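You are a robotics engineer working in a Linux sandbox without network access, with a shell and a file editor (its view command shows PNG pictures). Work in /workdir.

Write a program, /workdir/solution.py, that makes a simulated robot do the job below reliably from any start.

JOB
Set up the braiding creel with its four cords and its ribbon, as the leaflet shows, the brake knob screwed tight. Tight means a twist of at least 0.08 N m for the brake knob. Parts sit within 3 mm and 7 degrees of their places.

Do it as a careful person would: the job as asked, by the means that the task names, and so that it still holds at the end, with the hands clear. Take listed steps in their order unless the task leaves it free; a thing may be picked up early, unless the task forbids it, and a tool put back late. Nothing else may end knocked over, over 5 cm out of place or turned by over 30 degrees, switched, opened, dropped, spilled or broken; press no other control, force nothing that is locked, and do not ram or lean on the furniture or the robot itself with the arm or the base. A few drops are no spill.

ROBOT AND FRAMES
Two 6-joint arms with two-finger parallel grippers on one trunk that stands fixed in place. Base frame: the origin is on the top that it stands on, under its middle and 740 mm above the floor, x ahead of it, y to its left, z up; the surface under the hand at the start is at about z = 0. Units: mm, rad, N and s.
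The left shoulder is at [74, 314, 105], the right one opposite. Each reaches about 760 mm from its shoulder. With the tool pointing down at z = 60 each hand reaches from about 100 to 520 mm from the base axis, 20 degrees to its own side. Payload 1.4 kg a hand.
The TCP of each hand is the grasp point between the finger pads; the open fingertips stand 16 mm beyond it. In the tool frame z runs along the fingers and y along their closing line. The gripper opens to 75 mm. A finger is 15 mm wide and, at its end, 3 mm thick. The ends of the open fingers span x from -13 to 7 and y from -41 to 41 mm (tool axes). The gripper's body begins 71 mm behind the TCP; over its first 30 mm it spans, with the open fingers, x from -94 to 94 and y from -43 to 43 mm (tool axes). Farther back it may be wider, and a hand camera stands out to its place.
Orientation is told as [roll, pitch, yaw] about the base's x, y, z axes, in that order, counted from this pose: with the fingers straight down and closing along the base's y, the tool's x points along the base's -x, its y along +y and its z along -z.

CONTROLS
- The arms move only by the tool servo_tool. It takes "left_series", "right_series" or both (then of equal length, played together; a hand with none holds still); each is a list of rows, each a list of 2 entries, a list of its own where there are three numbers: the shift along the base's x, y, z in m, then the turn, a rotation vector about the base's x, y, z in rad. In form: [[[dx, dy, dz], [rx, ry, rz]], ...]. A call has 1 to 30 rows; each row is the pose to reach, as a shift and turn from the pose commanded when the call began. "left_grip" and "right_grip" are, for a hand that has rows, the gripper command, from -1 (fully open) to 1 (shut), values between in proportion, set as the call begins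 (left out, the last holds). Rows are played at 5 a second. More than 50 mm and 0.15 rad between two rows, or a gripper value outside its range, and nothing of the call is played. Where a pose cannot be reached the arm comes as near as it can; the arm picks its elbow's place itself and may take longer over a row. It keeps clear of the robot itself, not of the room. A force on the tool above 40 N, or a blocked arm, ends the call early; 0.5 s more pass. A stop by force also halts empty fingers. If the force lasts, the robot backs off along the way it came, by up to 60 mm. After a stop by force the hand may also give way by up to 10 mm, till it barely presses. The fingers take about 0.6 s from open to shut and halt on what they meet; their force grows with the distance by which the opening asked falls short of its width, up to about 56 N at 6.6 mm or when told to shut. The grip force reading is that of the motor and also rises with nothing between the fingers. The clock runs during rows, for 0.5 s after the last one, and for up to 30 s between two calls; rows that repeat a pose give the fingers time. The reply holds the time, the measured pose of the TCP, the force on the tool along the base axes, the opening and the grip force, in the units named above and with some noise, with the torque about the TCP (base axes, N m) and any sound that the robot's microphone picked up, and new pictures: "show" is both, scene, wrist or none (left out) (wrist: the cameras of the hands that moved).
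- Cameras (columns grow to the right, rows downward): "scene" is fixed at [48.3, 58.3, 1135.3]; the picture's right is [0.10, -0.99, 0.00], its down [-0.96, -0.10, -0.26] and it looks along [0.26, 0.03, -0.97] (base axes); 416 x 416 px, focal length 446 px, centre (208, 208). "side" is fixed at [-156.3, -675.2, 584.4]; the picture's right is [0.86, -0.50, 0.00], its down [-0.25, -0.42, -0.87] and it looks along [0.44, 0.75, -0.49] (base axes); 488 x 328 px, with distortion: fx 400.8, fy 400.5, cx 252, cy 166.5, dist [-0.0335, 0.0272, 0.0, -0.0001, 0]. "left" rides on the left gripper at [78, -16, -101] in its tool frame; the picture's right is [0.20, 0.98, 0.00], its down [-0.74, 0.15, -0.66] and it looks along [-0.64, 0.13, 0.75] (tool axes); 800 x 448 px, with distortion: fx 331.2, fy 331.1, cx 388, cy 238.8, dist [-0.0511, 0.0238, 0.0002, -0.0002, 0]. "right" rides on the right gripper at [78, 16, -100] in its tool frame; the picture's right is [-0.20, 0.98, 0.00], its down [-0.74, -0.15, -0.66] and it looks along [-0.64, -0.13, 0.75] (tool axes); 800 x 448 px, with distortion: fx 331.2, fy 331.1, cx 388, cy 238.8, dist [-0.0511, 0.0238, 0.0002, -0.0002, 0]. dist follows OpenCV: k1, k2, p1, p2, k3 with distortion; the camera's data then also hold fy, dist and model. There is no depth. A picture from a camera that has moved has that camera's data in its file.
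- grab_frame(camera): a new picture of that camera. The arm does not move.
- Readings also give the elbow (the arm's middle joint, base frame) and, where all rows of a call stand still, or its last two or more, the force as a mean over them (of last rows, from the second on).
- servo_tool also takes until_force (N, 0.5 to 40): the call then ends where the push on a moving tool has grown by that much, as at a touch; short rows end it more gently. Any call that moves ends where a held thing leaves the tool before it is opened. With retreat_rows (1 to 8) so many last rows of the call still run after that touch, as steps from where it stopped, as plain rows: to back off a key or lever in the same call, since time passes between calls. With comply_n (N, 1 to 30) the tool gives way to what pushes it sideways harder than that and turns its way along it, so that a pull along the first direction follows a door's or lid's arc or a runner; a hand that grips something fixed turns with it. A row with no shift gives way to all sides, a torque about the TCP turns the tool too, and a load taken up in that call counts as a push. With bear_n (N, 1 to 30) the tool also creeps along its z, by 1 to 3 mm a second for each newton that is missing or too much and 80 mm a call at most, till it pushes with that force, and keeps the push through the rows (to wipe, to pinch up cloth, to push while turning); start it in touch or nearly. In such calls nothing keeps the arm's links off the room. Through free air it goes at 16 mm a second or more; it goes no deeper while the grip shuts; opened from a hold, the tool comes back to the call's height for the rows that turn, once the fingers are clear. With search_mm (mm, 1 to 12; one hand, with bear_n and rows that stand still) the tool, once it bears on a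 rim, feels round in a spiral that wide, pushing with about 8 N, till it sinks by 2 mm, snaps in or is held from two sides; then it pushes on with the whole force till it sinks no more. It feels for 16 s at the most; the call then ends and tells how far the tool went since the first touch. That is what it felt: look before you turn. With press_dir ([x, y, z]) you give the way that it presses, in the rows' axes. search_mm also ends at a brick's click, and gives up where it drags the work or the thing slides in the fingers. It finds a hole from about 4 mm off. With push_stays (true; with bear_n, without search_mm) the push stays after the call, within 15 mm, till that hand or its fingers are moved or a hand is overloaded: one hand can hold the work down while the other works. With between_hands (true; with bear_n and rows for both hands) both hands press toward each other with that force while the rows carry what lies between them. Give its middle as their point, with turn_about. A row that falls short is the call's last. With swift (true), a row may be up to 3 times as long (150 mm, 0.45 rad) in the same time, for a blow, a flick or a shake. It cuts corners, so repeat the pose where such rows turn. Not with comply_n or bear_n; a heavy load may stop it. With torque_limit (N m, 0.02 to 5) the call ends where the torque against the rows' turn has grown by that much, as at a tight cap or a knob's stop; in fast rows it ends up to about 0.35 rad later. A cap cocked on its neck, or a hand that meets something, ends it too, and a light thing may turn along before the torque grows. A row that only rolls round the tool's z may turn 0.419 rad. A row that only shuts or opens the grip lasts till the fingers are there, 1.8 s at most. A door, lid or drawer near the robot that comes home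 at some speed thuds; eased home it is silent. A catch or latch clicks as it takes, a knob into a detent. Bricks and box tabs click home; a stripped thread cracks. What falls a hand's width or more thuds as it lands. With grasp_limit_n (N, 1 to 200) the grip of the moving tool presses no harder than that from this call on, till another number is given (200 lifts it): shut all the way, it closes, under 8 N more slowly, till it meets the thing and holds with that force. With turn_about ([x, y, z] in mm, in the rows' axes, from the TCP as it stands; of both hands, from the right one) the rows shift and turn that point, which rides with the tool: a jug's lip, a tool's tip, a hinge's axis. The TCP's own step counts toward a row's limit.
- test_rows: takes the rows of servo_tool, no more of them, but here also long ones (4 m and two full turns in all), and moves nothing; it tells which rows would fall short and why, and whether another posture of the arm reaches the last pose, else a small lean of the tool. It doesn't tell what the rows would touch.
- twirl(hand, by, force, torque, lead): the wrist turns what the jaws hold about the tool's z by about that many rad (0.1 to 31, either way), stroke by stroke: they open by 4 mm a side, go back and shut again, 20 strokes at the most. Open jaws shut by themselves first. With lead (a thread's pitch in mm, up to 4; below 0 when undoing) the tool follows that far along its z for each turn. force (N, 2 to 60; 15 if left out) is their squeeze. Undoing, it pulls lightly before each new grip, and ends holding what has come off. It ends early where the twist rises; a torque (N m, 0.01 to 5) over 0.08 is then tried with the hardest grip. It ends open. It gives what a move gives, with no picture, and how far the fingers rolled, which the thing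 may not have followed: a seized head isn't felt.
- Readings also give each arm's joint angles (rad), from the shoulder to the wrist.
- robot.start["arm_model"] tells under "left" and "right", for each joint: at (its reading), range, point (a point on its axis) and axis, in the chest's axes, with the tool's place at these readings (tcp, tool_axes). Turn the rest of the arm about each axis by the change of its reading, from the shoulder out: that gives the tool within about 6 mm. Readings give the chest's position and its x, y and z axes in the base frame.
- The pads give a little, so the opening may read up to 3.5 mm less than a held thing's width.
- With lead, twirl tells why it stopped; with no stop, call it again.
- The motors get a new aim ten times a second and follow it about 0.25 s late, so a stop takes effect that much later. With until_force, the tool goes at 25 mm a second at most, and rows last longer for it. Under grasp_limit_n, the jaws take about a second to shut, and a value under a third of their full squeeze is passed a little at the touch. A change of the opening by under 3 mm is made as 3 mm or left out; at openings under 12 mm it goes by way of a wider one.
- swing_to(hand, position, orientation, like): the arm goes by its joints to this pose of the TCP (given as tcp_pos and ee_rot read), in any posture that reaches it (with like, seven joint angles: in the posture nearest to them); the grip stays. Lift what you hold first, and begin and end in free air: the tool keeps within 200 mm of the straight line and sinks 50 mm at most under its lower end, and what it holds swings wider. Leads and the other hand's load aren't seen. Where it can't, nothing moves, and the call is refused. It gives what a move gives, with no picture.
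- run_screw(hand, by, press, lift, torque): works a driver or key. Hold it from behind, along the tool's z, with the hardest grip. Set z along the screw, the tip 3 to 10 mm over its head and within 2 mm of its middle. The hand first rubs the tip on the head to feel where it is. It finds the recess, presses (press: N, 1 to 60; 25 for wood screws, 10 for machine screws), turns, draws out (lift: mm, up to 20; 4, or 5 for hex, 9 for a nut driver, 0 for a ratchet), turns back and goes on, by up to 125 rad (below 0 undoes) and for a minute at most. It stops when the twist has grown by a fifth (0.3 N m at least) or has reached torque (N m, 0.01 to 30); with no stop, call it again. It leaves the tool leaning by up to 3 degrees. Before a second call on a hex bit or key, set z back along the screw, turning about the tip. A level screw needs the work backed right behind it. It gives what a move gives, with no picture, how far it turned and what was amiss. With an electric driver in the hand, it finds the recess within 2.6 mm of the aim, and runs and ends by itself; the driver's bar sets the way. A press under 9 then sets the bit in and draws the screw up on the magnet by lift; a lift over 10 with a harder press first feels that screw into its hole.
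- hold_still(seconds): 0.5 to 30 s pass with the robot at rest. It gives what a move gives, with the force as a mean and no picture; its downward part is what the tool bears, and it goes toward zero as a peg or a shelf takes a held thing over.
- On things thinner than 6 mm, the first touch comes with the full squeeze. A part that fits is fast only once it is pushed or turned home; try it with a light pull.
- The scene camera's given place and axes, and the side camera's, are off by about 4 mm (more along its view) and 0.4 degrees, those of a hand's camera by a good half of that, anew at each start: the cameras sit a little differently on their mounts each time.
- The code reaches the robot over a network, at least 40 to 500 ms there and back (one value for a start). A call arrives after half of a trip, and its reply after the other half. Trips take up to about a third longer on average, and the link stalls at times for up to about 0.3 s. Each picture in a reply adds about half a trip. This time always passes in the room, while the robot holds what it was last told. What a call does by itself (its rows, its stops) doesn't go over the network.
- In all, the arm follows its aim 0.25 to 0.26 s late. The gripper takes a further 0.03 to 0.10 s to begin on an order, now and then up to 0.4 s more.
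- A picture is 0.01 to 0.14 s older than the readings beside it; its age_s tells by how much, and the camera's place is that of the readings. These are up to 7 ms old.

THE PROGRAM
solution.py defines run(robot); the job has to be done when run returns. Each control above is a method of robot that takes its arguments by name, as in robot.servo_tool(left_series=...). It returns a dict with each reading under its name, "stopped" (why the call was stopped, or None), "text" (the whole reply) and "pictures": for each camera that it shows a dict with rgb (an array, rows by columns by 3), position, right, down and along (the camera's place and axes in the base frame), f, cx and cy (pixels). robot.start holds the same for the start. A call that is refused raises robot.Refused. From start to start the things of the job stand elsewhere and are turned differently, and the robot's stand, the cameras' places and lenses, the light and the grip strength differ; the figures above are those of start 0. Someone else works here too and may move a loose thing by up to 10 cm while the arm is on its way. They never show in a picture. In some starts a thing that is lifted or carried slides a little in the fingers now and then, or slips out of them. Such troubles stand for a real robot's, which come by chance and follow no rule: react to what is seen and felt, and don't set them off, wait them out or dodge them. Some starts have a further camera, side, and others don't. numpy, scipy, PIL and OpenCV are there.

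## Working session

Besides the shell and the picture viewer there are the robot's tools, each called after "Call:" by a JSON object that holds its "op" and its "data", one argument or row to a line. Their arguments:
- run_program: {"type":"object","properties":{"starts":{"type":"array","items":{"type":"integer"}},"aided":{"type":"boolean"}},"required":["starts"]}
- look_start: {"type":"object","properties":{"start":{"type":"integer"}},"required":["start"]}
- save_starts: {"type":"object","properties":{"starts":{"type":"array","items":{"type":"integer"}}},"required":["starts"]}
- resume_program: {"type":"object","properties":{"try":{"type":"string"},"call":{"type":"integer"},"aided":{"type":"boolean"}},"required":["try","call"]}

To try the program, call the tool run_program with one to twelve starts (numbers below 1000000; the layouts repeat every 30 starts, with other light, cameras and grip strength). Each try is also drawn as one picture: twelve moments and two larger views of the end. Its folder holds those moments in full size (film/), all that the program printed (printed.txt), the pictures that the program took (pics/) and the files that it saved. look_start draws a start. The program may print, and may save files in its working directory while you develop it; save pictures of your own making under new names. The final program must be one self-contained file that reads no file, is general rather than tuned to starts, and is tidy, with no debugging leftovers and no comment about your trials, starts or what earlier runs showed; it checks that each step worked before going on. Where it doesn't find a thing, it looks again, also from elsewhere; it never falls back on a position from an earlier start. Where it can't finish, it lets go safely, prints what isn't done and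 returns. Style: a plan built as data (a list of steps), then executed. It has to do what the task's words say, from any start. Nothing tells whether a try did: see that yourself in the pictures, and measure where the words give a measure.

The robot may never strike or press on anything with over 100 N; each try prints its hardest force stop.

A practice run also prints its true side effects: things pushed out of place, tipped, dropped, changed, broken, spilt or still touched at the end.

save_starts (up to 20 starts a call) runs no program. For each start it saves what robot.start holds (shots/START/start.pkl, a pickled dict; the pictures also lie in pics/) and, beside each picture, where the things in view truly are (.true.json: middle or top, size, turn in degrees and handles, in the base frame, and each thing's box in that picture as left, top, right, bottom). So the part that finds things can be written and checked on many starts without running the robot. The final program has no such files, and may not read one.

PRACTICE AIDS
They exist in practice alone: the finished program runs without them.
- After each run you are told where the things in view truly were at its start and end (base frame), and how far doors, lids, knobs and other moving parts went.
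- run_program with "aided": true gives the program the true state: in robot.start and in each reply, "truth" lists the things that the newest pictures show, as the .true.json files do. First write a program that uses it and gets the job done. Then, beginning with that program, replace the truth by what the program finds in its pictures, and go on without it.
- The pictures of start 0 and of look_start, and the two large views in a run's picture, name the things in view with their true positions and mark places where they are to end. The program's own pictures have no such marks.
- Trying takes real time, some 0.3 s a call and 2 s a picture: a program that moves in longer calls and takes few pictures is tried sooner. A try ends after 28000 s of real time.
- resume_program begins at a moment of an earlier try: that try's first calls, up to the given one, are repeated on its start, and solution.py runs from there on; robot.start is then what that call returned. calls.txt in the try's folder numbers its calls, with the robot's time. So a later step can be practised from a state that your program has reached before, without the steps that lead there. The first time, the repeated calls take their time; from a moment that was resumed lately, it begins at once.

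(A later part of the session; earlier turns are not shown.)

```bash
cd /workdir && cat src/d_view.py src/e_search.py
```

```text
# ---------------------------------------------------------------- pictures and edge fitting

def blurred(image, sigma):
    return cv2.GaussianBlur(image, (0, 0), sigma)


def sample(image, uv):
    """Bilinear lookup of an array of pixel positions."""
    flat = np.asarray(uv, np.float32).reshape(-1, 2)
    padded = np.pad(flat, ((0, 512 - len(flat) % 512), (0, 0))).reshape(-1, 512, 2)
    got = cv2.remap(image, padded, None, cv2.INTER_LINEAR, borderMode=cv2.BORDER_CONSTANT)
    return got.reshape(-1, *image.shape[2:])[:len(flat)].reshape(*uv.shape[:-1], *image.shape[2:])


class View:
    """A picture with its camera's pose T, and the hand that rides with that camera."""

    def __init__(self, picture):
        axes = np.array([picture["right"], picture["down"], picture["along"]]).T
        self.T = pose(picture["position"], Rotation.from_matrix(axes).as_matrix())
        self.focal = np.array([picture["f"], picture.get("fy", picture["f"])])
        self.centre = np.array([picture["cx"], picture["cy"]]) - 0.5
        self.dist = np.array(picture.get("dist", np.zeros(5)), float)
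        self.size = np.array(picture["rgb"].shape[1::-1])
        self.riders, self.placed = [], False
        self.rgb = rgb = blurred(picture["rgb"].astype(np.float32), 0.8)
        r, g, b = cv2.split(rgb)
        colours = cv2.merge([(r + g + b) / 3, r - b, g - (r + b) / 2])
        self.slopes = np.dstack([cv2.Sobel(colours, -1, *d, scale=1 / 8) for d in ((1, 0), (0, 1))])
        self.slopes /= blurred(rgb.max(axis=2), 4)[..., None] + 25
        r, g, b = cv2.split(np.log(rgb + 10))
        self.tints = cv2.merge([(r + g + b) / 3, r - g, g - b])

    @property
    def p(self):
        return self.T[:3, 3]

    def project(self, points):
        v = (points - self.p) @ self.T[:3, :3]
        xy = np.clip(v[..., :2] / np.maximum(v[..., 2:], 1), -3, 3)
        x, y = xy[..., :1], xy[..., 1:]
        k1, k2, p1, p2, k3 = self.dist
        r2 = x * x + y * y
        bent = xy * (1 + r2 * (k1 + r2 * (k2 + r2 * k3)) + 2 * p1 * y + 2 * p2 * x) + r2 * [p2, p1]
        return bent * self.focal + self.centre

    def rays(self, uv):
        """The directions of these pixels in the camera's frame."""
        xy = cv2.undistortPoints(((uv - self.centre) / self.focal)[:, None], np.eye(3), self.dist)[:, 0]
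        return unit(np.c_[xy, np.ones(len(xy))])

    def inside(self, uv, border=3):
        return ((uv > border) & (uv < self.size - 1 - border)).all(axis=-1)

    def sees(self, points, others, own=None):
        """Which points are in the picture and behind none of the bodies, nor behind the hand."""
        seen = self.inside(self.project(points))
        covers = [(b, -0.2 if b is own else b.shape.swell) for b in others]
        covers += [(Body(shape, self.T @ T), shape.swell) for shape, T in self.riders]
        for body, swell in covers:
            if seen.any():
                seen[seen] = ~body.hides(points[seen], self.p, swell)
        return seen

    def outline(self, body, others=(), pixels=4.0):
        """The body's visible edge points, their pixels and the edges' normals in the picture."""
        points, tangents = body.shape.edges(apply(inverse(body.T), self.p), pixels / self.focal[0])
        points, tangents = apply(body.T, points), tangents @ body.T[:3, :3].T
        seen = self.sees(points, [body] + [b for b in others if b is not body], body)
        points, uv = points[seen], self.project(points[seen])
        along = unit(self.project(points + 0.2 * tangents[seen]) - uv)
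        return points, uv, along[:, ::-1] * [1, -1]

    def strength(self, uv, normals):
        """How strongly the colour changes across the normals rather than along the edges."""
        g = sample(self.slopes, uv)
        nx, ny = normals[..., :1], normals[..., 1:]
        across = np.linalg.norm(g[..., :3] * nx + g[..., 3:] * ny, axis=-1)
        along = np.linalg.norm(g[..., :3] * ny - g[..., 3:] * nx, axis=-1)
        return np.maximum(across - 0.7 * along, 0)

    def crossings(self, uv, normals, span):
        """The edges met within span pixels along each normal: their offsets and weights."""
        steps = np.arange(-span, span + 0.1, 0.5)
        s = self.strength(uv[:, None] + steps[:, None] * normals[:, None], normals[:, None])
        left, mid, right = s[:, :-2], s[:, 1:-1], s[:, 2:]
        offsets = steps[1:-1] + 0.25 * (right - left) / np.maximum(2 * mid - left - right, 1e-6)
        weights = np.where((mid > left) & (mid >= right), mid ** 2 / (mid ** 2 + 0.03 ** 2), 0)
        weights *= np.sqrt(mid / (mid.max(axis=1, keepdims=True) + 1e-6))
        best = np.argsort(-weights, axis=1)[:, :5]
        return np.take_along_axis(offsets, best, 1), np.take_along_axis(weights, best, 1)

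    def support(self, bodies, others):
        """How many of the bodies' visible edge points the picture bears out, and how many there are."""
        borne = count = 0
        for body in bodies:
            _, uv, normals = self.outline(body, others)
            if len(uv):
                offsets, weights = self.crossings(uv, normals, 3)
                borne, count = borne + (weights * (np.abs(offsets) < 1.5)).max(axis=1).sum(), count + len(uv)
        return np.array([borne, count])

    def share(self, body, others):
        """The share of a body's visible edges that the picture bears out."""
        borne, count = self.support([body], others)
        return borne / (count + 5)


def firmness(mm, rad):
    """The information matrix of a pose that is known to these standard deviations."""
    return np.diag(1 / np.r_[np.broadcast_to(mm, 3), np.broadcast_to(rad, 3)] ** 2)


def fit(pairs, free, others=(), blurs=(6, 3, 1.5, 0.8), guesses=()):
    """Moves the free views and bodies until the edges of each (view, body) pair lie on the picture's.

    free maps each of them to the firmness of its present pose; guesses may pair some of them
    with another pose to search from. Returns their covariances.
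    """
    slot = {m: slice(6 * i, 6 * i + 6) for i, m in enumerate(free)}
    start = {m: m.T for m in free}
    prior = np.zeros((6 * len(free),) * 2)
    for m in free:
        prior[slot[m], slot[m]] = free[m]
    for m, T in guesses:
        m.T = T
    normal = prior
    for blur in blurs:
        rows, offsets, weights = [], [], []
        for view, body in pairs:
            points, uv, normals = view.outline(body, others)
            if len(points) == 0:
                continue
            pull = np.stack([((view.project(points + 0.1 * e) - uv) * normals).sum(axis=1) / 0.1
                             for e in (X, Y, Z)], axis=1)
            row = np.zeros((len(points), len(prior)))
            for m, sign in ((body, 1), (view, -1)):
                if m in free:
                    row[:, slot[m]] = sign * np.c_[pull, cross(points - m.p, pull)]
            found = view.crossings(uv, normals, np.ceil(2.5 * blur + 1))
            rows.append(row), offsets.append(found[0]), weights.append(found[1])
        if not rows:
            break
        rows, offsets, weights = np.vstack(rows), np.vstack(offsets), np.vstack(weights)
        moved = np.concatenate([gap(m.T, start[m]) for m in free])
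        step = np.zeros(len(prior))
        for _ in range(8):
            like = weights * np.exp(-0.5 * ((offsets - (rows @ step)[:, None]) / blur) ** 2)
            like /= (like.sum(axis=1, keepdims=True) + 0.15) * (blur + 0.4) ** 2
            normal = prior + rows.T @ (rows * like.sum(axis=1)[:, None])
            step = np.linalg.solve(normal, rows.T @ (like * offsets).sum(axis=1) - prior @ moved)
        for m in free:
            m.T = nudged(m.T, step[slot[m]])
    spread = np.linalg.inv(normal)
    return {m: spread[slot[m], slot[m]] for m in free}


def match_board(view, spread, seed=0):
    """The camera pose, within that covariance of the view's, that best explains the board's blue."""
    eye, cell, origin = view.p, 4.0, (100, 165)
    face = np.zeros((300, 200), np.float32)

    def paint(xs, ys, heights, value):
        corners = np.array([(x, y, z) for x in xs for y in ys for z in heights], float)
        flat = eye[:2] + (corners - eye)[:, :2] * ((BOARD_TOP - eye[2]) / (corners[:, 2:] - eye[2]))
        cv2.fillConvexPoly(face, cv2.convexHull((flat / cell + origin).round().astype(np.int32)), value)

    paint(*BLUE, [BOARD_TOP], 1)
    paint(*PLATE, [BOARD_TOP, PLATE_TOP], 0)
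    paint(*RACK, [BOARD_TOP, RACK_TOP], 0)
    step = view.size[0] // 80
    uv = np.mgrid[4:view.size[0] - 4:step, 4:view.size[1] - 4:step].reshape(2, -1).T.astype(float)
    rays = view.rays(uv)
    clear = view.sees(apply(view.T, 160 * rays), [])
    rays = rays[clear].astype(np.float32)
    blue = -sample(cv2.blur(view.tints, (step, step)), uv[clear])[:, 1:].sum(axis=1)
    blue = np.tanh((blue - np.mean(np.percentile(blue, (25, 93)))) / 0.2)
    root, rng = np.linalg.cholesky(spread), np.random.default_rng(seed)
    mean, scatter = np.zeros(6), 2 * np.eye(6)
    for blur in np.geomspace(8, 1.2, 18):
        pattern = blurred(face, blur) - blurred(face, 8 + 2 * blur)
        draws = rng.multivariate_normal(mean, scatter, 200)
        cameras = np.array([nudged(view.T, root @ d) for d in draws], np.float32)
        ways, eyes = rays @ cameras[:, :3, :3].transpose(0, 2, 1), cameras[:, None, :3, 3]
        hits = eyes[..., :2] + ways[..., :2] * (BOARD_TOP - eyes[..., 2:]) / np.minimum(ways[..., 2:], -1e-3)
        expected = sample(pattern, hits / cell + origin)
        scores = (expected * blue).sum(axis=1) / (np.linalg.norm(expected, axis=1) + 1)
        best = draws[np.argsort(0.002 * scores.max() * (draws ** 2).sum(axis=1) - scores)[:25]]
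        scatter = 0.3 * scatter + 0.7 * (best - mean).T @ (best - mean) / len(best)
        mean = best.mean(axis=0)
    return nudged(view.T, root @ mean)


# ---------------------------------------------------------------- searching pictures for parts

TABLE = ((-230, 240), (-570, 500))
RESTING = firmness((5, 5, 0.2), (0.002, 0.002, 0.05))


def ground(xy):
    """The height of what a loose part would rest on at these places."""
    height = np.zeros(len(xy))
    for sides, top in ((BOARD, BOARD_TOP), (RACK, RACK_TOP), (PLATE, PLATE_TOP)):
        low, high = np.transpose(sides)
        height[((xy > low) & (xy < high)).all(axis=1)] = top
    return height


def flipped(kind, T):
    """The pose with the part's ends exchanged."""
    return T @ pose(2 * kind.shape.middle, turn(np.pi * X))


def apart(kind, T, other):
    """How far apart the ends of a part are at two poses."""
    ends = kind.shape.middle + np.outer((-0.5, 0.5), (X if kind is COMB else Z) * (kind.shape.high - kind.shape.low))
    a, b = apply(T, ends), apply(other, ends)
    return min(np.abs(a - b).max(), np.abs(a - b[::-1]).max() if kind.reversible or kind is COMB else np.inf)


def lying(kind, xy, azimuth):
    """The pose of a part on its side, its thickest place over xy."""
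    way, radius = np.array([np.cos(azimuth), np.sin(azimuth)]), kind.shape.high[1]
    under, under_tip = ground(np.array([xy, xy + 57 * way]))
    thickest, slope = (25, (under + radius - under_tip - 4.9) / 57.5) if kind is SPINDLE else (kind.shape.middle[2], 0)
    R = turn(azimuth * Z) @ turn((np.pi / 2 + slope) * Y) @ turn(np.pi / 2 * (kind is COMB) * Z)
    return pose((*xy, under + radius), R) @ pose(-thickest * Z)


def resting_poses(part):
    """The poses near the part's own in which it stands or lies flat on something."""
    kind, xy = part.kind, part.middle[:2]
    if abs(part.axis[2]) < 0.6:
        xy = apply(part.T, 25 * Z)[:2] if kind is SPINDLE else xy
        poses = [lying(kind, xy, np.arctan2(part.axis[1], part.axis[0]))]
        if kind is SPINDLE:
            return poses
    else:
        poses = []
    heights = {ground(xy[None])[0]} | {z for z in (0, BOARD_TOP) if abs(part.p[2] - z) < 4}
    poses += [pose((*xy, z), turn(np.arctan2(part.T[1, 0], part.T[0, 0]) * Z)) for z in heights]
    return poses + [flipped(KNOB, T) for T in poses if kind is KNOB]


@cache
def templates(kind):
    """For each 10 degrees from its axis, points and tangents of the edges that show of a part, about its middle."""
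    shape, found = kind.shape, []
    for angle in np.radians(np.arange(0, 181, 10)):
        eye = shape.middle + 350 * np.array([0.001, np.sin(angle), np.cos(angle)])
        points, tangents = shape.edges(eye, 0.002)
        length = np.linalg.norm(cross(tangents, unit(eye - points)), axis=1)
        length *= ~shape.hides(points, eye, -0.2) & ((kind is not COMB) | (points[:, 2] > 34))
        picks = np.searchsorted(np.cumsum(length), (np.arange(40) + 0.5) / 40 * length.sum())
        found.append(np.vstack([points[picks] - shape.middle, tangents[picks]]))
    return np.array(found, np.float32)


def core(kind):
    """Points well inside a part, about its middle."""
    if kind is SPINDLE:
        return np.outer((-25, -10, 10, 25), Z)
    if kind is COMB:
        return np.outer((-49, -14, 14, 49), X) + 10 * Z
    return 0.6 * kind.shape.high[0] * np.array([X, Y, -X, -Y])


class Search:
    """Rates many poses of a part at once by those edges and colours that nothing known explains."""

    def __init__(self, views, known):
        self.views, self.known, self.grain, self.open = views, [], {}, {}
        for view in views:
            gx, gy = view.slopes[..., :3], view.slopes[..., 3:]
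            grain = np.dstack([(gx * gx - gy * gy).sum(axis=2), 2 * (gx * gy).sum(axis=2)])
            self.grain[view] = grain / (blurred((view.slopes ** 2).sum(axis=2), 2.5)[..., None] + 0.015 ** 2)
            uv = np.mgrid[2:view.size[0]:4, 2:view.size[1]:4].T.astype(float)
            clear = view.sees(apply(view.T, 160 * view.rays(uv.reshape(-1, 2))), []).reshape(uv.shape[:2])
            self.open[view] = cv2.resize(clear.astype(np.float32), tuple(view.size))
        for body in known:
            self.explain(body)

    def explain(self, body):
        self.known.append(body)
        for view, mask in self.open.items():
            uv = view.outline(body, self.known, 1.5)[1].round().astype(np.int32)
            for spot in uv.tolist():
                cv2.circle(mask, spot, 2, 0, -1)
            if isinstance(body, Part) and len(uv) > 2:
                cv2.fillConvexPoly(mask, cv2.convexHull(uv), 0)

    def layers(self, kind, blur):
        """For each view an image of how well the colours suit the kind and one of the edges, each with its mask."""
        tint, layers = np.array(kind.tint, np.float32), []
        spread = np.r_[0.7, 0.09 + 0.15 * tint[1:]].astype(np.float32)
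        for view, mask in self.open.items():
            like = np.exp(-0.5 * (((view.tints - tint) / spread) ** 2).sum(axis=2))
            edges = blurred(self.grain[view] * mask[..., None], blur) * (0.3 + 0.3 * blur)
            layers.append((view, np.dstack([like * mask, mask]), np.dstack([edges, mask])))
        return layers

    @staticmethod
    def rate(kind, layers, middles, frames):
        """A mark from 0 to about 1 for each place of the part's middle; a frame's rows are the part's axes."""
        total, weight = np.zeros(len(middles)), np.full(len(middles), 0.5)
        for view, likeness, edges in layers:
            centre = view.project(middles)
            seen = np.flatnonzero(view.inside(centre))
            way, R = view.p - middles[seen], frames[seen]
            R[:, 0] = unit(R[:, 0] * (way * R[:, 1]).sum(axis=1)[:, None] if kind is COMB else cross(way, R[:, 2]))
            R[:, 1] = cross(R[:, 2], R[:, 0])
            angles = np.degrees(np.arccos(np.clip((unit(way) * R[:, 2]).sum(axis=1), -1, 1)))
            centre = centre[seen, None].astype(np.float32)
            to_pixels = (view.project(middles[seen, None] + R) - centre).astype(np.float32)
            colour = sample(likeness, centre + core(kind) @ to_pixels).sum(axis=1)
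            marks = templates(kind)[(angles / 10).round().astype(int)] @ to_pixels
            got, u, v = sample(edges, centre + marks[:, :40]), marks[:, 40:, 0], marks[:, 40:, 1]
            agreement = (got[..., 0] * (v * v - u * u) - got[..., 1] * 2 * u * v) / (u * u + v * v + 1e-6)
            worth = np.minimum(view.focal[0] / np.linalg.norm(way, axis=1), 1) ** 2
            total[seen] += worth * agreement.mean(axis=1) * (colour[:, 0] + 0.05) / (colour[:, 1] + 0.15)
            weight[seen] += worth * got[..., 2].mean(axis=1)
        return total / weight

    def scan(self, kind, area):
        """The best few of a grid of resting poses, as middles and frames."""
        xy = np.mgrid[slice(*area[0], 5.0), slice(*area[1], 5.0)].reshape(2, -1).T
        layers, found, kept = self.layers(kind, 2.5), [], []
        for tilt, height in ((0, kind.shape.middle[2]), *kind.rests):
            places = np.c_[xy, ground(xy) + height]
            if kind is SPINDLE and tilt == 0:
                places = np.vstack([places, np.c_[RACK_HOLES + HOLES, [52] * 4 + [59] * 4]])
            sums = sum(sample(blurred(likeness, 1.5), view.project(places)) for view, likeness, _ in layers)
            places = places[sums[:, 0] > 0.3 * sums[:, 1] + 0.1]
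            step = 15 if kind is COMB else 360 if tilt % 180 == 0 else 15 if kind is SPINDLE else 45
            for azimuth in np.radians(np.arange(0, 180 if kind is COMB and tilt == 0 else 360, step)):
                R = (turn(azimuth * Z) @ turn(np.radians(tilt) * X)).T
                marks = self.rate(kind, layers, places, np.tile(R, (len(places), 1, 1)))
                found += [(marks[i], places[i], R) for i in np.argsort(-marks)[:200]]
        for _, place, R in sorted(found, key=lambda f: -f[0]):
            if len(kept) < 60 and all(np.linalg.norm(place - p) + 15 * np.linalg.norm(R - Q) > 14 for p, Q in kept):
                kept.append((place, R))
        return kept

    def candidates(self, kind, area):
        """The likeliest poses of such a part within the area, the best first."""
        kept, rng = self.scan(kind, area), np.random.default_rng(0)
        if not kept:
            return []
        middles, frames = map(np.array, zip(*kept))
        for blur in (2.5, 1.2):
            layers = self.layers(kind, blur)
            for size in blur * np.geomspace(1.2, 0.4, 5):
                steps = np.vstack([np.zeros(6), size * rng.normal(size=(29, 6))])
                places = middles + steps[:, None, :3]
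                turns = frames @ Rotation.from_rotvec(steps[:, 3:] / kind.shape.reach).as_matrix()[:, None]
                marks = self.rate(kind, layers, places.reshape(-1, 3), turns.reshape(-1, 3, 3)).reshape(30, -1)
                marks -= places[..., 2] < np.abs(turns[..., 2, 2]) * kind.shape.middle[2]
                best = marks.argmax(axis=0), np.arange(len(middles))
                middles, frames, marks = places[best], turns[best], marks[best]
        return [pose(middles[i], frames[i].T) @ pose(-kind.shape.middle) for i in np.argsort(-marks) if marks[i] > 0.06]

    def credit(self, part):
        """The share of the part's edges that the views bear out; none where it would be inside something."""
        borne, count = sum(view.support([part], self.known) for view in self.views)
        return borne / (count + 20) * (clearance(apply(part.T, core(part.kind) + part.shape.middle), self.known) > 1)

    def fitted(self, kind, T, firm):
        part = Part(kind, T)
        fit([(view, part) for view in self.views], {part: firm}, self.known, (3, 2, 1.2, 0.8))
        return part

    def sunk(self, part):
        """How far the part would reach into the table or into something known."""
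        points = apply(part.T, part.shape.creases[::3, :3])
        return -min(clearance(points, self.known, 0), points[:, 2].min())

    def settled(self, kind, T):
        """The part near T: resting flat, unless another pose fits clearly better."""
        free = self.fitted(kind, T, firmness(4, 0.15))
        options = [free] + [self.fitted(kind, T, RESTING) for T in resting_poses(free)]
        doubts = [0.08 + 0.15 * (free.axis[2] > 0.975) + 0.03 * max(self.sunk(free) - 3, 0)] + [0] * len(options)
        part = options[np.argmax([self.credit(p) - d - 0.05 * (p.axis[2] < 0.9) for p, d in zip(options, doubts)])]
        part.flat = part is not free
        if part.axis[2] < -0.1 and kind.reversible:
            part.T = flipped(kind, part.T)
        return part

    def leads(self, kind, count, area=TABLE, likely=()):
        """That many finds that may be such a part, and those at the likely poses, the best first."""
        leads = [self.fitted(kind, T, firmness((1, 1, 3), 0.01)) for T in likely]
        tried = [lead.T for lead in leads if self.credit(lead) > 0.55]
        for T in self.candidates(kind, area):
            if len(tried) < count and all(apart(kind, T, other) > 15 for other in tried):
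                tried.append(T)
                leads.append(self.settled(kind, T))
        return sorted(leads, key=self.credit, reverse=True)
```

```bash
cd /workdir && cat src/f_arm.py src/g_bench.py
```

```text
# ---------------------------------------------------------------- arms

JOINTS = [0, 1, 3, 4, 5, 6]     # the six of the seven listed joints that move
OFFSET, FLEX, PLAY, STAND, TIP, STRAY = (slice(i, i + 6) for i in range(0, 36, 6))
STRAY_SIZE = np.repeat([0.7, 0.002], 3)
FIRST_SPREAD = np.diag(np.r_[[0.045] * 6, [0.015] * 6, [0.0015] * 6, 18, 12, 6, [0.015] * 3,
                             [2] * 3, [0.005] * 3, STRAY_SIZE] ** 2)
FRICTION = np.array([[4, 3, 12, 9, 11, 13], [0, 11, 0, 14, 8, 0]]) / 1000       # plain, and for each unit of lever
DROOP = np.array([[0, 3, -3, 0, 0, 0], [0, -5, 0, -16, -21, -25]]) / 1000
GIRTH = np.array([52, 52, 52, 54, 44, 34, 30, 28, 28, 28.0])      # balls up the pedestal and along the upper arm


def shifted(lever):
    """Maps a twist about one point to the same twist about a point that far from it."""
    M = np.eye(6)
    M[:3, 3:] = cross(np.eye(3), lever).T
    return M


class Linkage:
    """An arm's geometry, with a Kalman filter over the ways in which its readings are off."""

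    def __init__(self, start, side, stand):
        """stand is the pose of the robot's base frame."""
        model, chest = start["arm_model"][side], stand @ pose(start["chest position"])
        self.zero, self.range = np.array(model["at"])[JOINTS], np.array(model["range"])[JOINTS]
        self.axes = unit(np.array(model["axis"])[JOINTS]) @ chest[:3, :3].T
        self.pivots = apply(chest, model["point"])[JOINTS]
        self.flange = chest @ pose(model["tcp"], Rotation.from_matrix(np.transpose(model["tool_axes"])).as_matrix())
        self.stand, self.girth = stand, GIRTH
        self.screws = np.zeros((6, 4, 4))
        self.screws[:, :3, :3] = cross(np.eye(3), self.axes[:, None])
        self.screws[:, :3, 3] = cross(self.pivots, self.axes)
        self.errors = np.zeros(36)
        self.errors[PLAY] = -0.001
        self.spread = FIRST_SPREAD.copy()

    def chain(self, q):
        """The nominal tool pose at these joint angles, its Jacobian and the joints' places."""
        a = (q - self.zero)[:, None, None]
        frames = np.array(list(accumulate(
            np.eye(4) + np.sin(a) * self.screws + (1 - np.cos(a)) * self.screws @ self.screws, np.matmul)))
        T = frames[-1] @ self.flange
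        axes = (frames[:, :3, :3] @ self.axes[..., None])[..., 0]
        pivots = (frames[:, :3, :3] @ self.pivots[..., None])[..., 0] + frames[:, :3, 3]
        return T, np.hstack([cross(axes, T[:3, 3] - pivots), axes]).T, pivots

    def angles(self, T, q):
        """The joint angles near q for a nominal tool pose, or None."""
        scale = np.repeat([1, 200], 3)
        for _ in range(25):
            now, jacobian, _ = self.chain(q)
            miss, jacobian = gap(T, now) * scale, jacobian * scale[:, None]
            if np.abs(miss).max() < 0.01:
                return q
            step = np.linalg.solve(jacobian.T @ jacobian + 4 * np.eye(6), jacobian.T @ miss)
            q = q + step * min(1, 0.5 / np.abs(step).max())
        return None

    def heading(self, p):
        """The direction from the shoulder to a point."""
        return np.arctan2(p[1] - self.pivots[0, 1], p[0] - self.pivots[0, 0])

    def levers(self, q):
        return -self.chain(q)[1][2] / 300

    def bias(self, q, lean):
        """How far the links lie from the motors' readings, having last moved the way of lean."""
        return self.errors[OFFSET] + self.errors[FLEX] * self.levers(q) + self.errors[PLAY] * lean

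    def ends(self):
        """The errors of the shoulder's place and of the tool's on the wrist."""
        shoulder = pose(self.pivots[1])
        return nudged(shoulder, self.errors[STAND]) @ inverse(shoulder), nudged(np.eye(4), self.errors[TIP])

    def tool_at(self, q):
        """The true tool pose at these true joint angles."""
        stand, tip = self.ends()
        return nudged(stand @ self.chain(q)[0] @ tip, self.errors[STRAY])

    def solve(self, T, q=None, margin=0.04):
        """The true joint angles for a true tool pose, or None where it is out of reach."""
        stand, tip = self.ends()
        if q is None:
            swing = self.heading(T[:3, 3]) - self.heading(self.pivots[3])
            roll = (np.arctan2(-T[0, 1], T[1, 1]) - self.heading(T[:3, 3]) + np.pi) % (2 * np.pi) - np.pi
            q = np.array([self.zero[0] + swing * self.axes[0, 2], 0.4, 1.3, 1.1, np.pi / 2, -roll * self.axes[0, 2]])
        q = self.angles(inverse(stand) @ nudged(T, -self.errors[STRAY]) @ inverse(tip), q)
        return q if q is not None and self.leeway(q) > margin else None

    def posture(self, heading, shoulder, elbow, roll):
        """Joint angles with the wrist bent far down; the heading counts outward from straight ahead."""
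        q = np.array([-heading, shoulder, elbow, 1.47, np.pi / 2, roll])
        return q + self.bias(q, 0) * (0, 0, 0, 1, 0, 0)

    def leeway(self, q):
        """How far the nearest joint is from its limit."""
        read = q - self.bias(q, 0)
        return min((read - self.range[:, 0]).min(), (self.range[:, 1] - read).min())

    def own_room(self, q, width):
        """How far the hand is from its own arm, going by the readings as the robot does."""
        T, _, (foot, shoulder, elbow, *_) = self.chain(q - self.bias(q, 0))
        balls = np.vstack([foot * (1, 1, 0) + np.outer((10, 40, 70), Z), np.linspace(shoulder, elbow, 10)[:7]])
        return (cdist(apply(T, hand_points(width)), balls) - self.girth).min()

    def sensitivity(self, q, lean, point):
        """How the errors shift and turn a point that rides with the tool."""
        T, jacobian, _ = self.chain(q)
        return shifted(point - T[:3, 3]) @ np.hstack([
            jacobian, jacobian * self.levers(q), jacobian * lean, shifted(T[:3, 3] - self.pivots[1]),
            np.kron(np.eye(2), T[:3, :3]), np.eye(6)])

    def travelled(self, distance):
        """The error that the model leaves unexplained changes along the way."""
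        keep = np.ones(36)
        keep[STRAY] = np.exp(-distance / 150)
        self.errors *= keep
        self.spread *= np.outer(keep, keep)
        self.spread[STRAY, STRAY] += np.diag((1 - keep[STRAY] ** 2) * STRAY_SIZE ** 2)

    def learn(self, H, expected, twist, left):
        """Takes in that a pose of covariance expected was found off by twist, with covariance left."""
        gain = self.spread @ H.T @ np.linalg.inv(expected)
        self.errors += gain @ twist
        self.spread -= gain @ (expected - left) @ gain.T


class Arm(Linkage):
    """Moves an arm along true joint angles, leading each joint by what its friction holds back."""

    def __init__(self, robot, side, stand):
        super().__init__(robot.start, side, stand)
        self.robot, self.side = robot, side
        self.lean = np.zeros(6)
        self.trim = np.zeros((2, 6))
        self.held, self.grasp, self.stopped = None, np.eye(4), True
        self.take(robot.start)
        self.aim = self.read
        self.mount = self.find_mount(View(robot.start["pictures"][side]))

    def find_mount(self, view):
        """The camera's pose on the hand, from where the fingers show in its picture."""
        view.T, fingers = MOUNTS[self.side], Body(finger_edges(self.width), np.eye(4))
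        fit([(view, fingers)], {view: firmness(2.5, 0.004)}, blurs=(8, 5, 3, 2, 1))
        return view.T

    def take(self, reply):
        self.reply, self.width = reply, reply[self.side + "_width"]
        R = Rotation.from_euler("xyz", reply[self.side + "_ee_rot"]).as_matrix() @ TOOL_DOWN
        rough = np.array(reply[self.side + "_joint angles"])[JOINTS]
        self.read = self.angles(self.stand @ pose(reply[self.side + "_tcp_pos"], R), rough)
        return reply

    @property
    def q(self):
        return self.read + self.bias(self.read + self.bias(self.read, self.lean), self.lean)

    @property
    def tool(self):
        return self.tool_at(self.q)

    def told(self, aim):
        """The tool pose that the robot is told for these aims of its motors."""
        return inverse(self.stand) @ self.chain(aim)[0]

    def settle_aim(self):
        """Tells the robot its present pose outright, since rows count from what it was last told."""
        aim = self.read + self.lag(self.q, np.zeros(6))
        T = self.told(aim)
        rpy = Rotation.from_matrix(T[:3, :3] @ TOOL_DOWN).as_euler("xyz")
        self.take(self.robot.swing_to(hand=self.side, position=T[:3, 3].tolist(), orientation=rpy.tolist(),
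                                      like=list(self.reply[self.side + "_joint angles"])))
        self.aim, self.stopped = aim, False

    def send(self, aims, width=None, **options):
        """Plays the motors' aims as rows."""
        steps = [self.aim]
        for aim in aims:
            size = np.linalg.norm(gap(self.told(aim), self.told(steps[-1])).reshape(2, 3), axis=1)
            steps += list(np.linspace(steps[-1], aim, int(max(size / (45, 0.13))) + 2)[1:])
        poses = [self.told(aim) for aim in steps]
        if width is not None:
            options[self.side + "_grip"] = 1 - width / 37.5
        for first in range(0, len(poses) - 1, 30):
            twists = [gap(T, poses[first]) for T in poses[first + 1:first + 31]]
            options[self.side + "_series"] = [[(t[:3] / 1000).tolist(), t[3:].tolist()] for t in twists]
            reply = self.take(self.robot.servo_tool(**options))
            if reason := reply["stopped"] or ("out of reach" in reply["text"] and "it fell short"):
                self.aim, self.stopped = self.read, True
                self.girth = self.girth + 4 * ("meet the robot's body" in reply["text"])
                raise Stop(f"the {self.side} arm was stopped: {reason}")
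        self.aim = steps[-1]

    def lag(self, q, push):
        """How far each motor's aim has to lead it when pushed that way (-1, 0 or 1)."""
        levers = self.levers(q)
        return (DROOP[0] + DROOP[1] * levers + push * (FRICTION[0] + FRICTION[1] * np.abs(levers))
                + (self.trim[0] * (1 - push) + self.trim[1] * (1 + push)) / 2)

    def follow(self, path, free=True, **options):
        """Goes through these joint angles; in free air it also learns the joints' lag."""
        before, aims = self.tool, []
        last, run = self.q, np.zeros(6)
        for q in path:
            step = np.where(np.abs(q - last) > 0.001, q - last, 0)
            run, last = np.where(run * step < 0, 0, run) + step, last + step
            self.lean = np.where(run, np.sign(run), self.lean)
            aims.append(q - self.bias(q, self.lean) + self.lag(q, np.sign(run)))
        self.send(aims + aims[-1:], **options)
        surprise = self.aim - self.read - self.lag(last, np.sign(run))
        for j in np.flatnonzero(free * np.abs(run) > 0.002):
            self.trim[int(run[j] > 0), j] += 0.4 * np.clip(surprise[j], -0.008, 0.008)
        self.travelled(stride(self.tool, before))

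    def reachable(self, poses):
        """Joint angles for these tool poses in turn, as far as they are in reach."""
        path = [self.q]
        for T in poses:
            if (q := self.solve(T, path[-1], margin=0.02)) is None:
                break
            path.append(q)
        return path[1:]

    def line(self, goal, step):
        """Tool poses along the straight way to the goal."""
        start = self.tool
        shares = np.linspace(0, 1, int(stride(goal, start) / step) + 2)[1:]
        return [nudged(start, share * gap(goal, start)) for share in shares]

    def trace(self, poses, least=1.0, **options):
        """Takes the tool through these poses, of which at least that share has to be in reach."""
        path = self.reachable(poses)
        if len(path) < least * len(poses):
            raise Trouble(f"the {self.side} arm cannot reach there")
        self.follow(path, **options)

    def go(self, goal, step=30, **options):
        self.trace(self.line(goal, step), **options)

    def grip(self, width, **options):
        """Opens or shuts the fingers, the arm at rest."""
        self.send([self.aim] * 5, width=width, **options)

    def picture(self):
        """A new view of the hand's camera, posed as the filter expects it."""
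        self.send([self.aim], show="wrist")
        view = View(self.reply["pictures"][self.side])
        view.T = self.tool @ self.mount
        view.riders = [(hand_shape(round(self.width)), inverse(self.mount))]
        return view


# ---------------------------------------------------------------- what is where

BLUE_SPOTS = np.array(list(product(range(-145, 150, 20), range(-490, 370, 20), [BOARD_TOP])))
CLOSE = (6, 4, 2.5, 1.5, 1, 0.7)


class Bench:
    """The fixtures, the leaflet and the parts as last seen."""

    def __init__(self, picture, seats):
        """Finds the robot's own stand from a fixed camera's picture of the board."""
        self.fixtures, self.seats, self.parts, self.blues, self.setbacks = fixtures(), seats, [], {}, Counter()
        self.leaflet = Body(leaflet_shape(), pose((BOARD[0][1] + 15, np.mean(BOARD[1]), 0)))
        view = View(picture)
        given, options = view.T, []
        for seed in range(4):
            view.T = pose((-350, -130, 0)) @ given
            spread = np.linalg.inv(firmness((70, 70, 1), (0.001, 0.001, 0.1)))
            T = match_board(view, spread, seed) @ inverse(given)
            stand = pose(T[:3, 3] * (1, 1, 0), turn(turn_of(T[:3, :3]) * Z))
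            self.scene = stand @ given
            options.append((self.overview(picture).support(self.fixtures, self.fixtures)[0], stand, self.scene))
        _, self.stand, self.scene = max(options, key=lambda option: option[0])

    @property
    def bodies(self):
        return [*self.fixtures, self.leaflet, *self.parts]

    def loose(self, kind=None):
        return [part for part in self.parts if not part.seat and kind in (None, part.kind)]

    def empty(self, seats):
        return [seat for seat in seats if all(part.seat is not seat for part in self.parts)]

    def missing(self, kind):
        return kind.count - sum(part.kind is kind for part in self.parts)

    def balance(self, view, camera):
        """Counts the view's tints from the board's blue."""
        spots = BLUE_SPOTS[view.sees(BLUE_SPOTS, self.bodies)]
        if view.placed and len(spots) > 150:
            self.blues[camera] = np.median(sample(view.tints, view.project(spots)), axis=0)
        view.tints -= self.blues.get(camera, 0)

    def overview(self, picture):
        """The fixed camera's view, fitted to the board and the base."""
        view = View(picture)
        view.T, view.placed = self.scene, True
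        fit([(view, b) for b in self.fixtures], {view: firmness((6, 6, 5), 0.007)}, self.bodies, (4, 3, 2, 1, 0.7))
        self.scene = view.T
        self.balance(view, "scene")
        return view

    def look(self, arm):
        """Takes a picture with the hand's camera and learns from it where the hand truly is."""
        view = arm.picture()
        start, H = view.T, arm.sensitivity(arm.q, arm.lean, view.p)
        marks, options = self.fixtures + [p for p in self.parts if p.seat and p.kind is SPINDLE], []
        if arm.held:
            arm.held.T = arm.tool @ arm.grasp
        for seed, more in enumerate((0, 0, 0.002, 0.02, 0.02, 0.2, 0.2)):
            view.T, spread = start, arm.spread + more * FIRST_SPREAD
            expected = H @ spread @ H.T + np.linalg.inv(firmness(0.25, 0.0008))
            doubt = view.focal[0] * np.sqrt(np.diag(expected) @ np.repeat([200.0 ** -2, 1], 3) / 3)
            guesses = [(view, match_board(view, expected, seed))] if doubt > 8 else []
            blurs = np.geomspace(np.clip(1.5 * doubt, 2, 6) + 2 * (seed > 0), 0.7, 6)
            left = fit([(view, b) for b in marks], {view: np.linalg.inv(expected)}, self.bodies, blurs, guesses)[view]
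            borne, count = view.support(marks, self.bodies)
            options.append((borne - 0.5 * count - 60 * (doubt > 8) - 30 * (more > 0), view.T, spread, expected, left))
            if borne > 0.72 * count or count < 120:
                break
        merit, view.T, spread, expected, left = max(options, key=lambda option: option[0])
        if merit > 0:
            arm.spread, view.placed = spread, True
            arm.learn(H, expected, gap(view.T, start), left)
        else:
            view.T = start
        self.balance(view, arm.side)
        if arm.held:
            arm.held.T = view.T @ inverse(arm.mount) @ arm.grasp
        return view

    def locate(self, part, view, firm, blurs=CLOSE, guesses=()):
        """Fits a part to the view; returns the share of its edges that are borne out."""
        fit([(view, part)], {part: firm}, self.bodies, blurs, guesses)
        return view.share(part, self.bodies)

    def relocate(self, part, view, expected, ways):
        """Fits a part in several ways, each a handicap, a firmness and blurs; keeps the best and returns its share."""
        guess, options = part.T, []
        for handicap, firm, blurs in ways:
            part.T = expected
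            options.append((self.locate(part, view, firm, blurs, [(part, guess)]) - handicap, part.T))
        share, part.T = max(options, key=lambda option: option[0])
        return share

    def find_leaflet(self, views):
        options = []
        for y in np.arange(-200, 60, 25):
            leaflet = Body(self.leaflet.shape, pose((BOARD[0][1] + 28, y, 0)))
            fit([(view, leaflet) for view in views], {leaflet: firmness((15, 15, 0.5), (0.002, 0.002, 0.04))},
                self.fixtures, (12, 8, 5, 3, 1.5))
            options.append((sum(view.support([leaflet], self.fixtures)[0] for view in views), leaflet))
        self.leaflet = max(options, key=lambda option: option[0])[1]

    def follow_base(self, views):
        """Finds the base anew in case it was pushed; its seats and the fitted parts go with it."""
        (board, base), firm = self.fixtures, firmness((15, 15, 0.05), (0.0005, 0.0005, 0.08))
        others, freed = [board, *self.parts], {copy(view): firmness(2, 0.006) for view in views}
        for shift in sorted(product(range(-90, 91, 30), range(-90, 91, 30), [0]), key=np.linalg.norm):
            twin = Body(base.shape, pose(shift) @ base.T)
            fit([(view, twin) for view in views], {twin: firm}, others, (14, 10, *CLOSE))
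            borne, count = sum(view.support([twin], others) for view in views)
            if borne > 0.55 * count:
                break
        else:
            return
        fit(list(product(freed, (board, twin))), {twin: firm, **freed}, [twin, *others], CLOSE)
        if stride(twin.T, base.T) > 3:
            move = nudged(base.T, gap(twin.T, base.T) * (1, 1, 0, 0, 0, 1)) @ inverse(base.T)
            for thing in [base, *self.seats, *self.parts]:
                thing.T = move @ thing.T
            for view, refitted in zip(views, freed):
                view.T = refitted.T

    def room(self, points, but=None):
        """How far the points are from what is fast and from what could be knocked over."""
        fast = self.fixtures + [p for p in self.parts if p.seat and p is not but]
        loose = [p for p in self.loose() if p is not but] + [self.leaflet]
        return min(clearance(points, fast), points[:, 2].min()), clearance(points, loose)
```

```bash
cd /workdir && cat src/h_plan.py
```

```text
# ---------------------------------------------------------------- choosing grasps and ways

HOVER = 35.0        # the hand looks at a part from this far above its grasp
CRUISE = 150.0      # an empty hand travels at least this high
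TILTS = np.radians([0, 8, 16, 24, 32, 42, 52, 60, 68, 78, 88, 98, 110, 122, 134, 143])
STRETCHED = 0.5     # at this angle the elbow is all but straight
INWARD = 1.4        # swung in by more than this, an arm may meet the trunk
LEANT_BACK = -0.85  # and so may one whose shoulder leans back farther than this
SPARES = (16, 7)    # the fingers open that much wider than a part, or where room is short, that much
SPOTS = [(x, y) for y in (-160, -205, -115, 175, 235, 115) for x in (-65, -5, -125, 55)]


class Seat:
    """Where a part belongs: its foot first meets the mating piece at the height entry and ends at home."""

    def __init__(self, kind, at, entry, home):
        self.kind, self.entry, self.home, self.T = kind, entry, home, pose((*at, home))

    def holds(self, part):
        """Whether the part sits here; the knob counts anywhere along its thread."""
        off, play = part.p - self.T[:3, 3], self.entry - self.home if self.kind is KNOB else 3
        return part.kind is self.kind and np.hypot(*off[:2]) < 4 and -3 < off[2] < play and part.axis[2] > 0.993


@dataclass
class Carry:
    """One arm takes a part and sets it at a pose; grasp is the part's pose in the tool frame."""
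    arm: Arm
    part: Part
    grasp: np.ndarray
    width: float
    source: np.ndarray
    goal: np.ndarray
    cost: float
    traits: list        # what a setback is counted against
    seat: Seat = None

    @property
    def opening(self):
        return self.width + SPARES[0]


def spins(kind, T):
    """The poses that look the same as T; in the first the part's y lies level."""
    if kind is COMB:
        return [T, T @ pose(R=turn(np.pi * Z))]
    if abs(T[2, 2]) > 0.999:
        return [T @ pose(R=turn(a * Z)) for a in np.radians(np.arange(0, 360, 15))]
    angles = np.arange(0, 360, 15) if abs(T[2, 2]) > 0.8 else (0, 180, 20, -20, 160, 200)
    both = [T, flipped(kind, T)] if kind.reversible and abs(T[2, 2]) < 0.5 else [T]
    return [T @ pose(R=turn((np.arctan2(T[2, 1], T[2, 0]) + a) * Z)) for T in both for a in np.radians(angles)]


def way_up(tool):
    """The direction nearest to up in which the open fingers pass a part between them."""
    return unit(Z - tool[2, 1] * tool[:3, 1])


def way_level(tool):
    """The level direction between the fingers."""
    return cross(way_up(tool), tool[:3, 1])


def approach(bench, part, tool, width, rise):
    """The opening with which the hand comes down to this pose, the points that it passes and their room."""
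    for spare in SPARES:
        points = apply(tool, hand_points(width + spare))
        points = np.vstack([points + h * way_up(tool) for h in (0, 0.4 * rise, rise)])
        fast, loose = bench.room(points, part)
        if not -4 < min(fast - 0.5, loose - 2) < 0:
            break
    return width + spare, points, fast, loose


class Planner:
    """Weighs the ways of carrying one part while all else stays where it is."""

    def __init__(self, bench, arms, part):
        self.bench, self.arms, self.part, self.known = bench, arms, part, {}

    def awkwardness(self, arm, tool, width, rise):
        """What speaks against this tool pose, reached from rise above it: infinite where it can't be."""
        if tool[2, 2] > -0.15 or abs(tool[2, 1]) > 0.55:
            return np.inf
        opening, points, fast, loose = approach(self.bench, self.part, tool, width, rise)
        if fast < 0.5 or loose < 2 or (q := arm.solve(tool)) is None or q[0] > INWARD:
            return np.inf
        top = arm.solve(pose(rise * way_up(tool)) @ tool, q)
        if top is None or (own := min(arm.own_room(q, opening), arm.own_room(top, opening))) < 3:
            return np.inf
        leeway = min(arm.leeway(q), arm.leeway(top), min(q[2], top[2]) - STRETCHED, INWARD - q[0])
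        tips = self.bench.room(points[np.abs(points - tool[:3, 3]).max(axis=1) > 40], self.part)[0]
        camera, pinched = tool @ arm.mount, apply(tool, PINCH + np.outer(np.linspace(-0.5, 0.5, 4), width * Y))
        hidden = sum(other.hides(pinched, camera[:3, 3], 1) for other in self.bench.parts if other is not self.part)
        short = np.maximum([(4 - fast) / 4, (14 - min(loose, tips)) / 5, (20 - own) / 12, (0.2 - leeway) / 0.1,
                            (camera[2, 2] + 0.35) / 0.17, 0.6 * np.count_nonzero(hidden)], 0)
        bends = np.array([np.arccos(-tool[2, 2]), q[4] - np.pi / 2, 0.45 * q[5], 2 * tool[2, 1]])
        return short @ short + bends @ bends + 3 * (opening < width + SPARES[0])

    def best_spin(self, arm, grasp, width, T, rise):
        """The least awkward of the poses that look the same as T, and its cost."""
        key = (arm, T.tobytes(), grasp.tobytes(), rise)
            heading, best = arm.heading(T[:3, 3]), (np.inf, None)

            def roll(spun):
                closing = spun[:3, :3] @ grasp[1, :3]
                return np.arccos(np.clip(closing[:2] @ (-np.sin(heading), np.cos(heading)), -1, 1))

            if np.linalg.norm(T[:3, 3] - arm.pivots[1]) < 660:
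                for spun in sorted(spins(self.part.kind, T), key=roll):
                    if roll(spun) > 2.3 or 0.2 * roll(spun) ** 2 > best[0]:
                        break
                    best = min(best, (self.awkwardness(arm, spun @ inverse(grasp), width, rise), spun),
                               key=lambda option: option[0])
            self.known[key] = best

    def grasp(self, pinch, tilt, T):
        """The part's pose in a hand that leans by tilt from its axis, the tips clear of what it rests on at T.

        None where the fingers would meet the part elsewhere.
        """
        key = (pinch, tilt, *T[2, 2:].round(2))
            (x, z, width), lengthwise = pinch, pinch in BY_TEETH
            hand = pose((x, -5 * np.sign(tilt) * lengthwise, z), leaning(np.pi / 2 * lengthwise, tilt))
            grasp = pose(PINCH) @ inverse(hand)
            tool = min((spun @ inverse(grasp) for spun in spins(self.part.kind, T)), key=lambda tool: tool[2, 2])
            for spare, back in product(SPARES, np.arange(0, 4.6, 0.5)):
                tips = apply(tool, hand_points(width + spare)[:12] - back * Z)
                if self.bench.room(tips, self.part)[0] > 1.7:
                    break
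            grasp = pose(back * Z) @ grasp
            free = hand_shape(width).distance(apply(grasp, self.part.shape.creases[:, :3])).min() > -0.6
            self.known[key] = grasp if free else None

    def carry(self, source, goal, seat=None, limit=np.inf):
        """The best way to take the part from source to goal in one grasp, or None."""
        best, kind, order = None, self.part.kind, 1 if source is self.part.T and not seat else -1
        ends = [(source, HOVER), (goal, max(seat.entry - seat.home + 14, HOVER) if seat else HOVER)]
        slants = np.arccos(np.clip([source[2, 2], goal[2, 2]], -1, 1))
        tilts = TILTS[TILTS < (np.pi if not seat else 0.3 if kind is KNOB else 0.6)]
        tip = 0.3 * (kind is KNOB and slants[0] > slants[1] + 1)     # being turned over, it is let go still tipped
        pinches = kind.pinches if kind is not COMB else BY_FACES if slants[0] < 0.5 else BY_TEETH
        if seat and self.crowded(goal, 4):
            return None
        for tilt, (rank, pinch), sign, arm in product(sorted(tilts, key=lambda tilt: abs(tilt - slants.mean())),
                                                      enumerate(pinches), (1, -1), self.arms):
            traits = [(arm, kind, pinch, sign * tilt), (arm, kind, *goal[:2, 3] // 50)]
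            poses, leans = [None, None], np.array([tilt, tilt - tip])
            costs = np.r_[(leans - slants) ** 2, 0.5 * (sign < 0) + 0.5 * rank]
            if costs.max() > 1.7 or (sign < 0 and (seat or tilt == 0)):
                continue
            costs[2] += 0.7 * sum(max(self.bench.setbacks[trait] - 1, 0) for trait in traits)
            costs[2] += 1.5 * bool(seat and kind is KNOB and tilt > 0.2)
            grasps = [self.grasp(pinch, sign * lean, source) for lean in leans if costs.sum() < limit]
            if not grasps or any(grasp is None for grasp in grasps):
                continue
            for end in (0, 1)[::order]:
                if costs.sum() < limit:
                    costs[end], poses[end] = self.best_spin(arm, grasps[end], pinch[2], *ends[end])
            if costs.sum() < limit:
                way = np.linspace(*[arm.solve(T @ inverse(grasp)) for T, grasp in zip(poses, grasps)], 10)
                costs[2] += 4 * any(arm.own_room(q, pinch[2]) < 1 for q in way)
            if costs.sum() < limit:
                limit, release = costs.sum(), raised(poses[1] @ inverse(grasps[1]) @ grasps[0], 7 * tip)
                best = Carry(arm, self.part, grasps[0], pinch[2], poses[0], release, limit, traits, seat)
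        return best

    def crowded(self, T, need):
        """Whether the part, at T, would be nearer than that to something loose."""
        return self.bench.room(apply(T, self.part.shape.creases[::4, :3]), self.part)[1] < need

    def rests(self, upright=True):
        """Poses in which the part could be put down flat on the board, the upright ones first."""
        kind = self.part.kind
        yaws = np.radians((0, 45, 90, 135) if kind is COMB else [0])
        poses = [pose((*spot, BOARD_TOP), turn(yaw * Z)) for spot in SPOTS for yaw in yaws]
        if not upright:
            poses += [lying(kind, spot, a) for spot in np.array(SPOTS) for a in np.radians(np.arange(0, 360, 30))]
        around = np.vstack([kind.shape.creases[::6, :3] + 4 * way for way in (X, Y, Z, -X, -Y, -Z)])
        return [T for T in poses if (ground(apply(T, around)[:, :2]) == BOARD_TOP).all() and not self.crowded(T, 28)]

    def relay(self, goals, seat, limit):
        """The first of the best two carries that take the part to one of the goals, or None."""
        best = None
        for tried, T in enumerate(self.rests(upright=bool(seat))):
            if best and limit < 3 + 0.08 * tried:
                break
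            first = self.carry(self.part.T, T, None, limit - 1.5)
            for goal in goals if first else []:
                spent = first.cost + 1.5 + np.linalg.norm([self.part.p, goal[:3, 3]] - T[:3, 3], axis=1).sum() / 400
                if second := self.carry(T, goal, seat, limit - spent):
                    limit = spent + second.cost
                    best = replace(first, cost=limit)
        return best

    def aside(self, wanted):
        """The best carry that puts the part down well away from the wanted places, or None."""
        best = None
        for T in self.rests(upright=self.part.axis[2] > 0.9):
            if np.linalg.norm(T[:3, 3] - wanted, axis=1).min() > 150:
                best = self.carry(self.part.T, T, None, best.cost - 0.3 if best else 12) or best
        return best


def plan_next(bench, arms, seats):
    """The next carry toward filling one of these seats, which take parts of one kind and are listed by preference."""
    planners = [Planner(bench, arms, part) for part in bench.loose(seats[0].kind)]
    best, limit = None, 14
    standing = [planner for planner in planners if planner.part.axis[2] > (0.88 if seats[0].kind is COMB else 0.993)]
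    for (rank, seat), planner in product(enumerate(seats), standing):
        if carry := planner.carry(planner.part.T, seat.T, seat, limit - 2 * rank):
            best, limit = carry, carry.cost + 2 * rank
    for planner in planners if limit > 4 else []:
        if carry := planner.relay([seats[0].T], seats[0], min(limit - 1, 25) if best else 25):
            best, limit = carry, carry.cost + 1
    for planner in planners:
        if limit > 10 and planner.part.axis[2] < 0.9:       # it may be better turned before it is stood up
            if carry := planner.relay(planner.rests(), None, limit - 4 if best else 35):
                best, limit = carry, carry.cost + 4
    if best:
        return best
    wanted = np.array([seats[0].T[:3, 3]] + [planner.part.middle for planner in planners])
    for part in sorted(bench.loose(), key=lambda part: part.distance(wanted).min()):
        if part.kind not in (COMB, seats[0].kind) and part.distance(wanted).min() < 110:
            if carry := Planner(bench, arms, part).aside(wanted):
                return carry
    raise Trouble(f"no way to bring a {seats[0].kind.name} to its place")


def plan_way(bench, arm, goal, width):
    """Joint angles from here to the goal's, the shoulder lifting and the elbow unfolding as far as need be."""
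    points = hand_points(width)
    if arm.held:
        points = np.vstack([points, apply(arm.grasp, arm.held.shape.creases[::6, :3])])

    def room(q):
        fast, loose = bench.room(apply(arm.tool_at(q), points), arm.held)
        return min(fast + 4, loose, arm.own_room(q, width) + 12)

    def lifted(q, height):
        lift = max(height - arm.tool_at(q)[2, 3], 0) / abs(300 * arm.levers(q)[1])
        return q - np.eye(6)[1] * min(lift, max(q[1] - LEANT_BACK, 0))

    ends, best = [arm.q, goal], (-np.inf, None)
    spare = [min(room(q), 22) for q in ends]
    lowest = min(arm.tool_at(q)[2, 3] for q in ends) if arm.held else CRUISE
    folded = max(q[2] for q in ends)
    for fold, extra in product(np.arange(folded, min(folded - 0.1, 1.7), -0.3), range(0, 200, 25)):
        tops = [lifted(np.r_[q[:2], min(q[2], fold), q[3:]], lowest + extra) for q in ends]
        path, least = [], np.inf
        for a, b, need in ((ends[0], tops[0], spare[0] - 1), (*tops, 20), (tops[1], goal, spare[1] - 1)):
            count = int(np.ceil(max(stride(arm.tool_at(a), arm.tool_at(b)) / 25, np.abs(a - b).max() / 0.1)))
            leg = list(np.linspace(a, b, count + 1)[1:])
            least = min([least] + [room(q) - need for q in leg])
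            path += leg
        if least >= 0:
            return path
        best = max(best, (least - 0.01 * extra - 2 * (folded - fold), path), key=lambda option: option[0])
    if best[0] < -12:
        raise Trouble(f"the {arm.side} arm has no clear way")
    return best[1]


def plan_vantages(bench, arms, view, target, count):
    """Postures, clear above all parts, from which a hand's camera sees the target well and from different sides."""
    spots, options = target + np.array(list(product((-35, 0, 35), (-35, 0, 35), (0, 30)))), []
    reaches = ((-0.8, 2.1), (-0.4, 1.87), (-0.05, 1.65), (0.25, 1.4), (0.5, 1.07), (0.7, 0.75))
    for arm, turned_by, reach, roll in product(arms, np.linspace(-0.6, 0.6, 7), reaches, np.linspace(-1.2, 1.2, 7)):
        q = arm.posture(np.clip(-arm.axes[0, 2] * arm.heading(target) + turned_by, -1.2, 1.5), *reach, roll)
        view.T = arm.tool_at(q) @ arm.mount
        view.riders = [(hand_shape(round(arm.width)), inverse(arm.mount))]
        points = apply(arm.tool_at(q), hand_points(round(arm.width)))
        if np.linalg.norm(view.p - target) < 480 and points[:, 2].min() > 115 and min(bench.room(points)) > 25:
            seen = view.sees(spots, bench.bodies) & view.inside(view.project(spots), 25)
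            options.append((seen.mean() ** 2 / np.linalg.norm(view.p - target), unit(view.p - target), arm, q))
    chosen = []
    while options and len(chosen) < count:
        chosen.append(max(options, key=lambda o: o[0] * min([0.45] + [np.linalg.norm(o[1] - c[1]) for c in chosen])))
    return [option[2:] for option in chosen]
```

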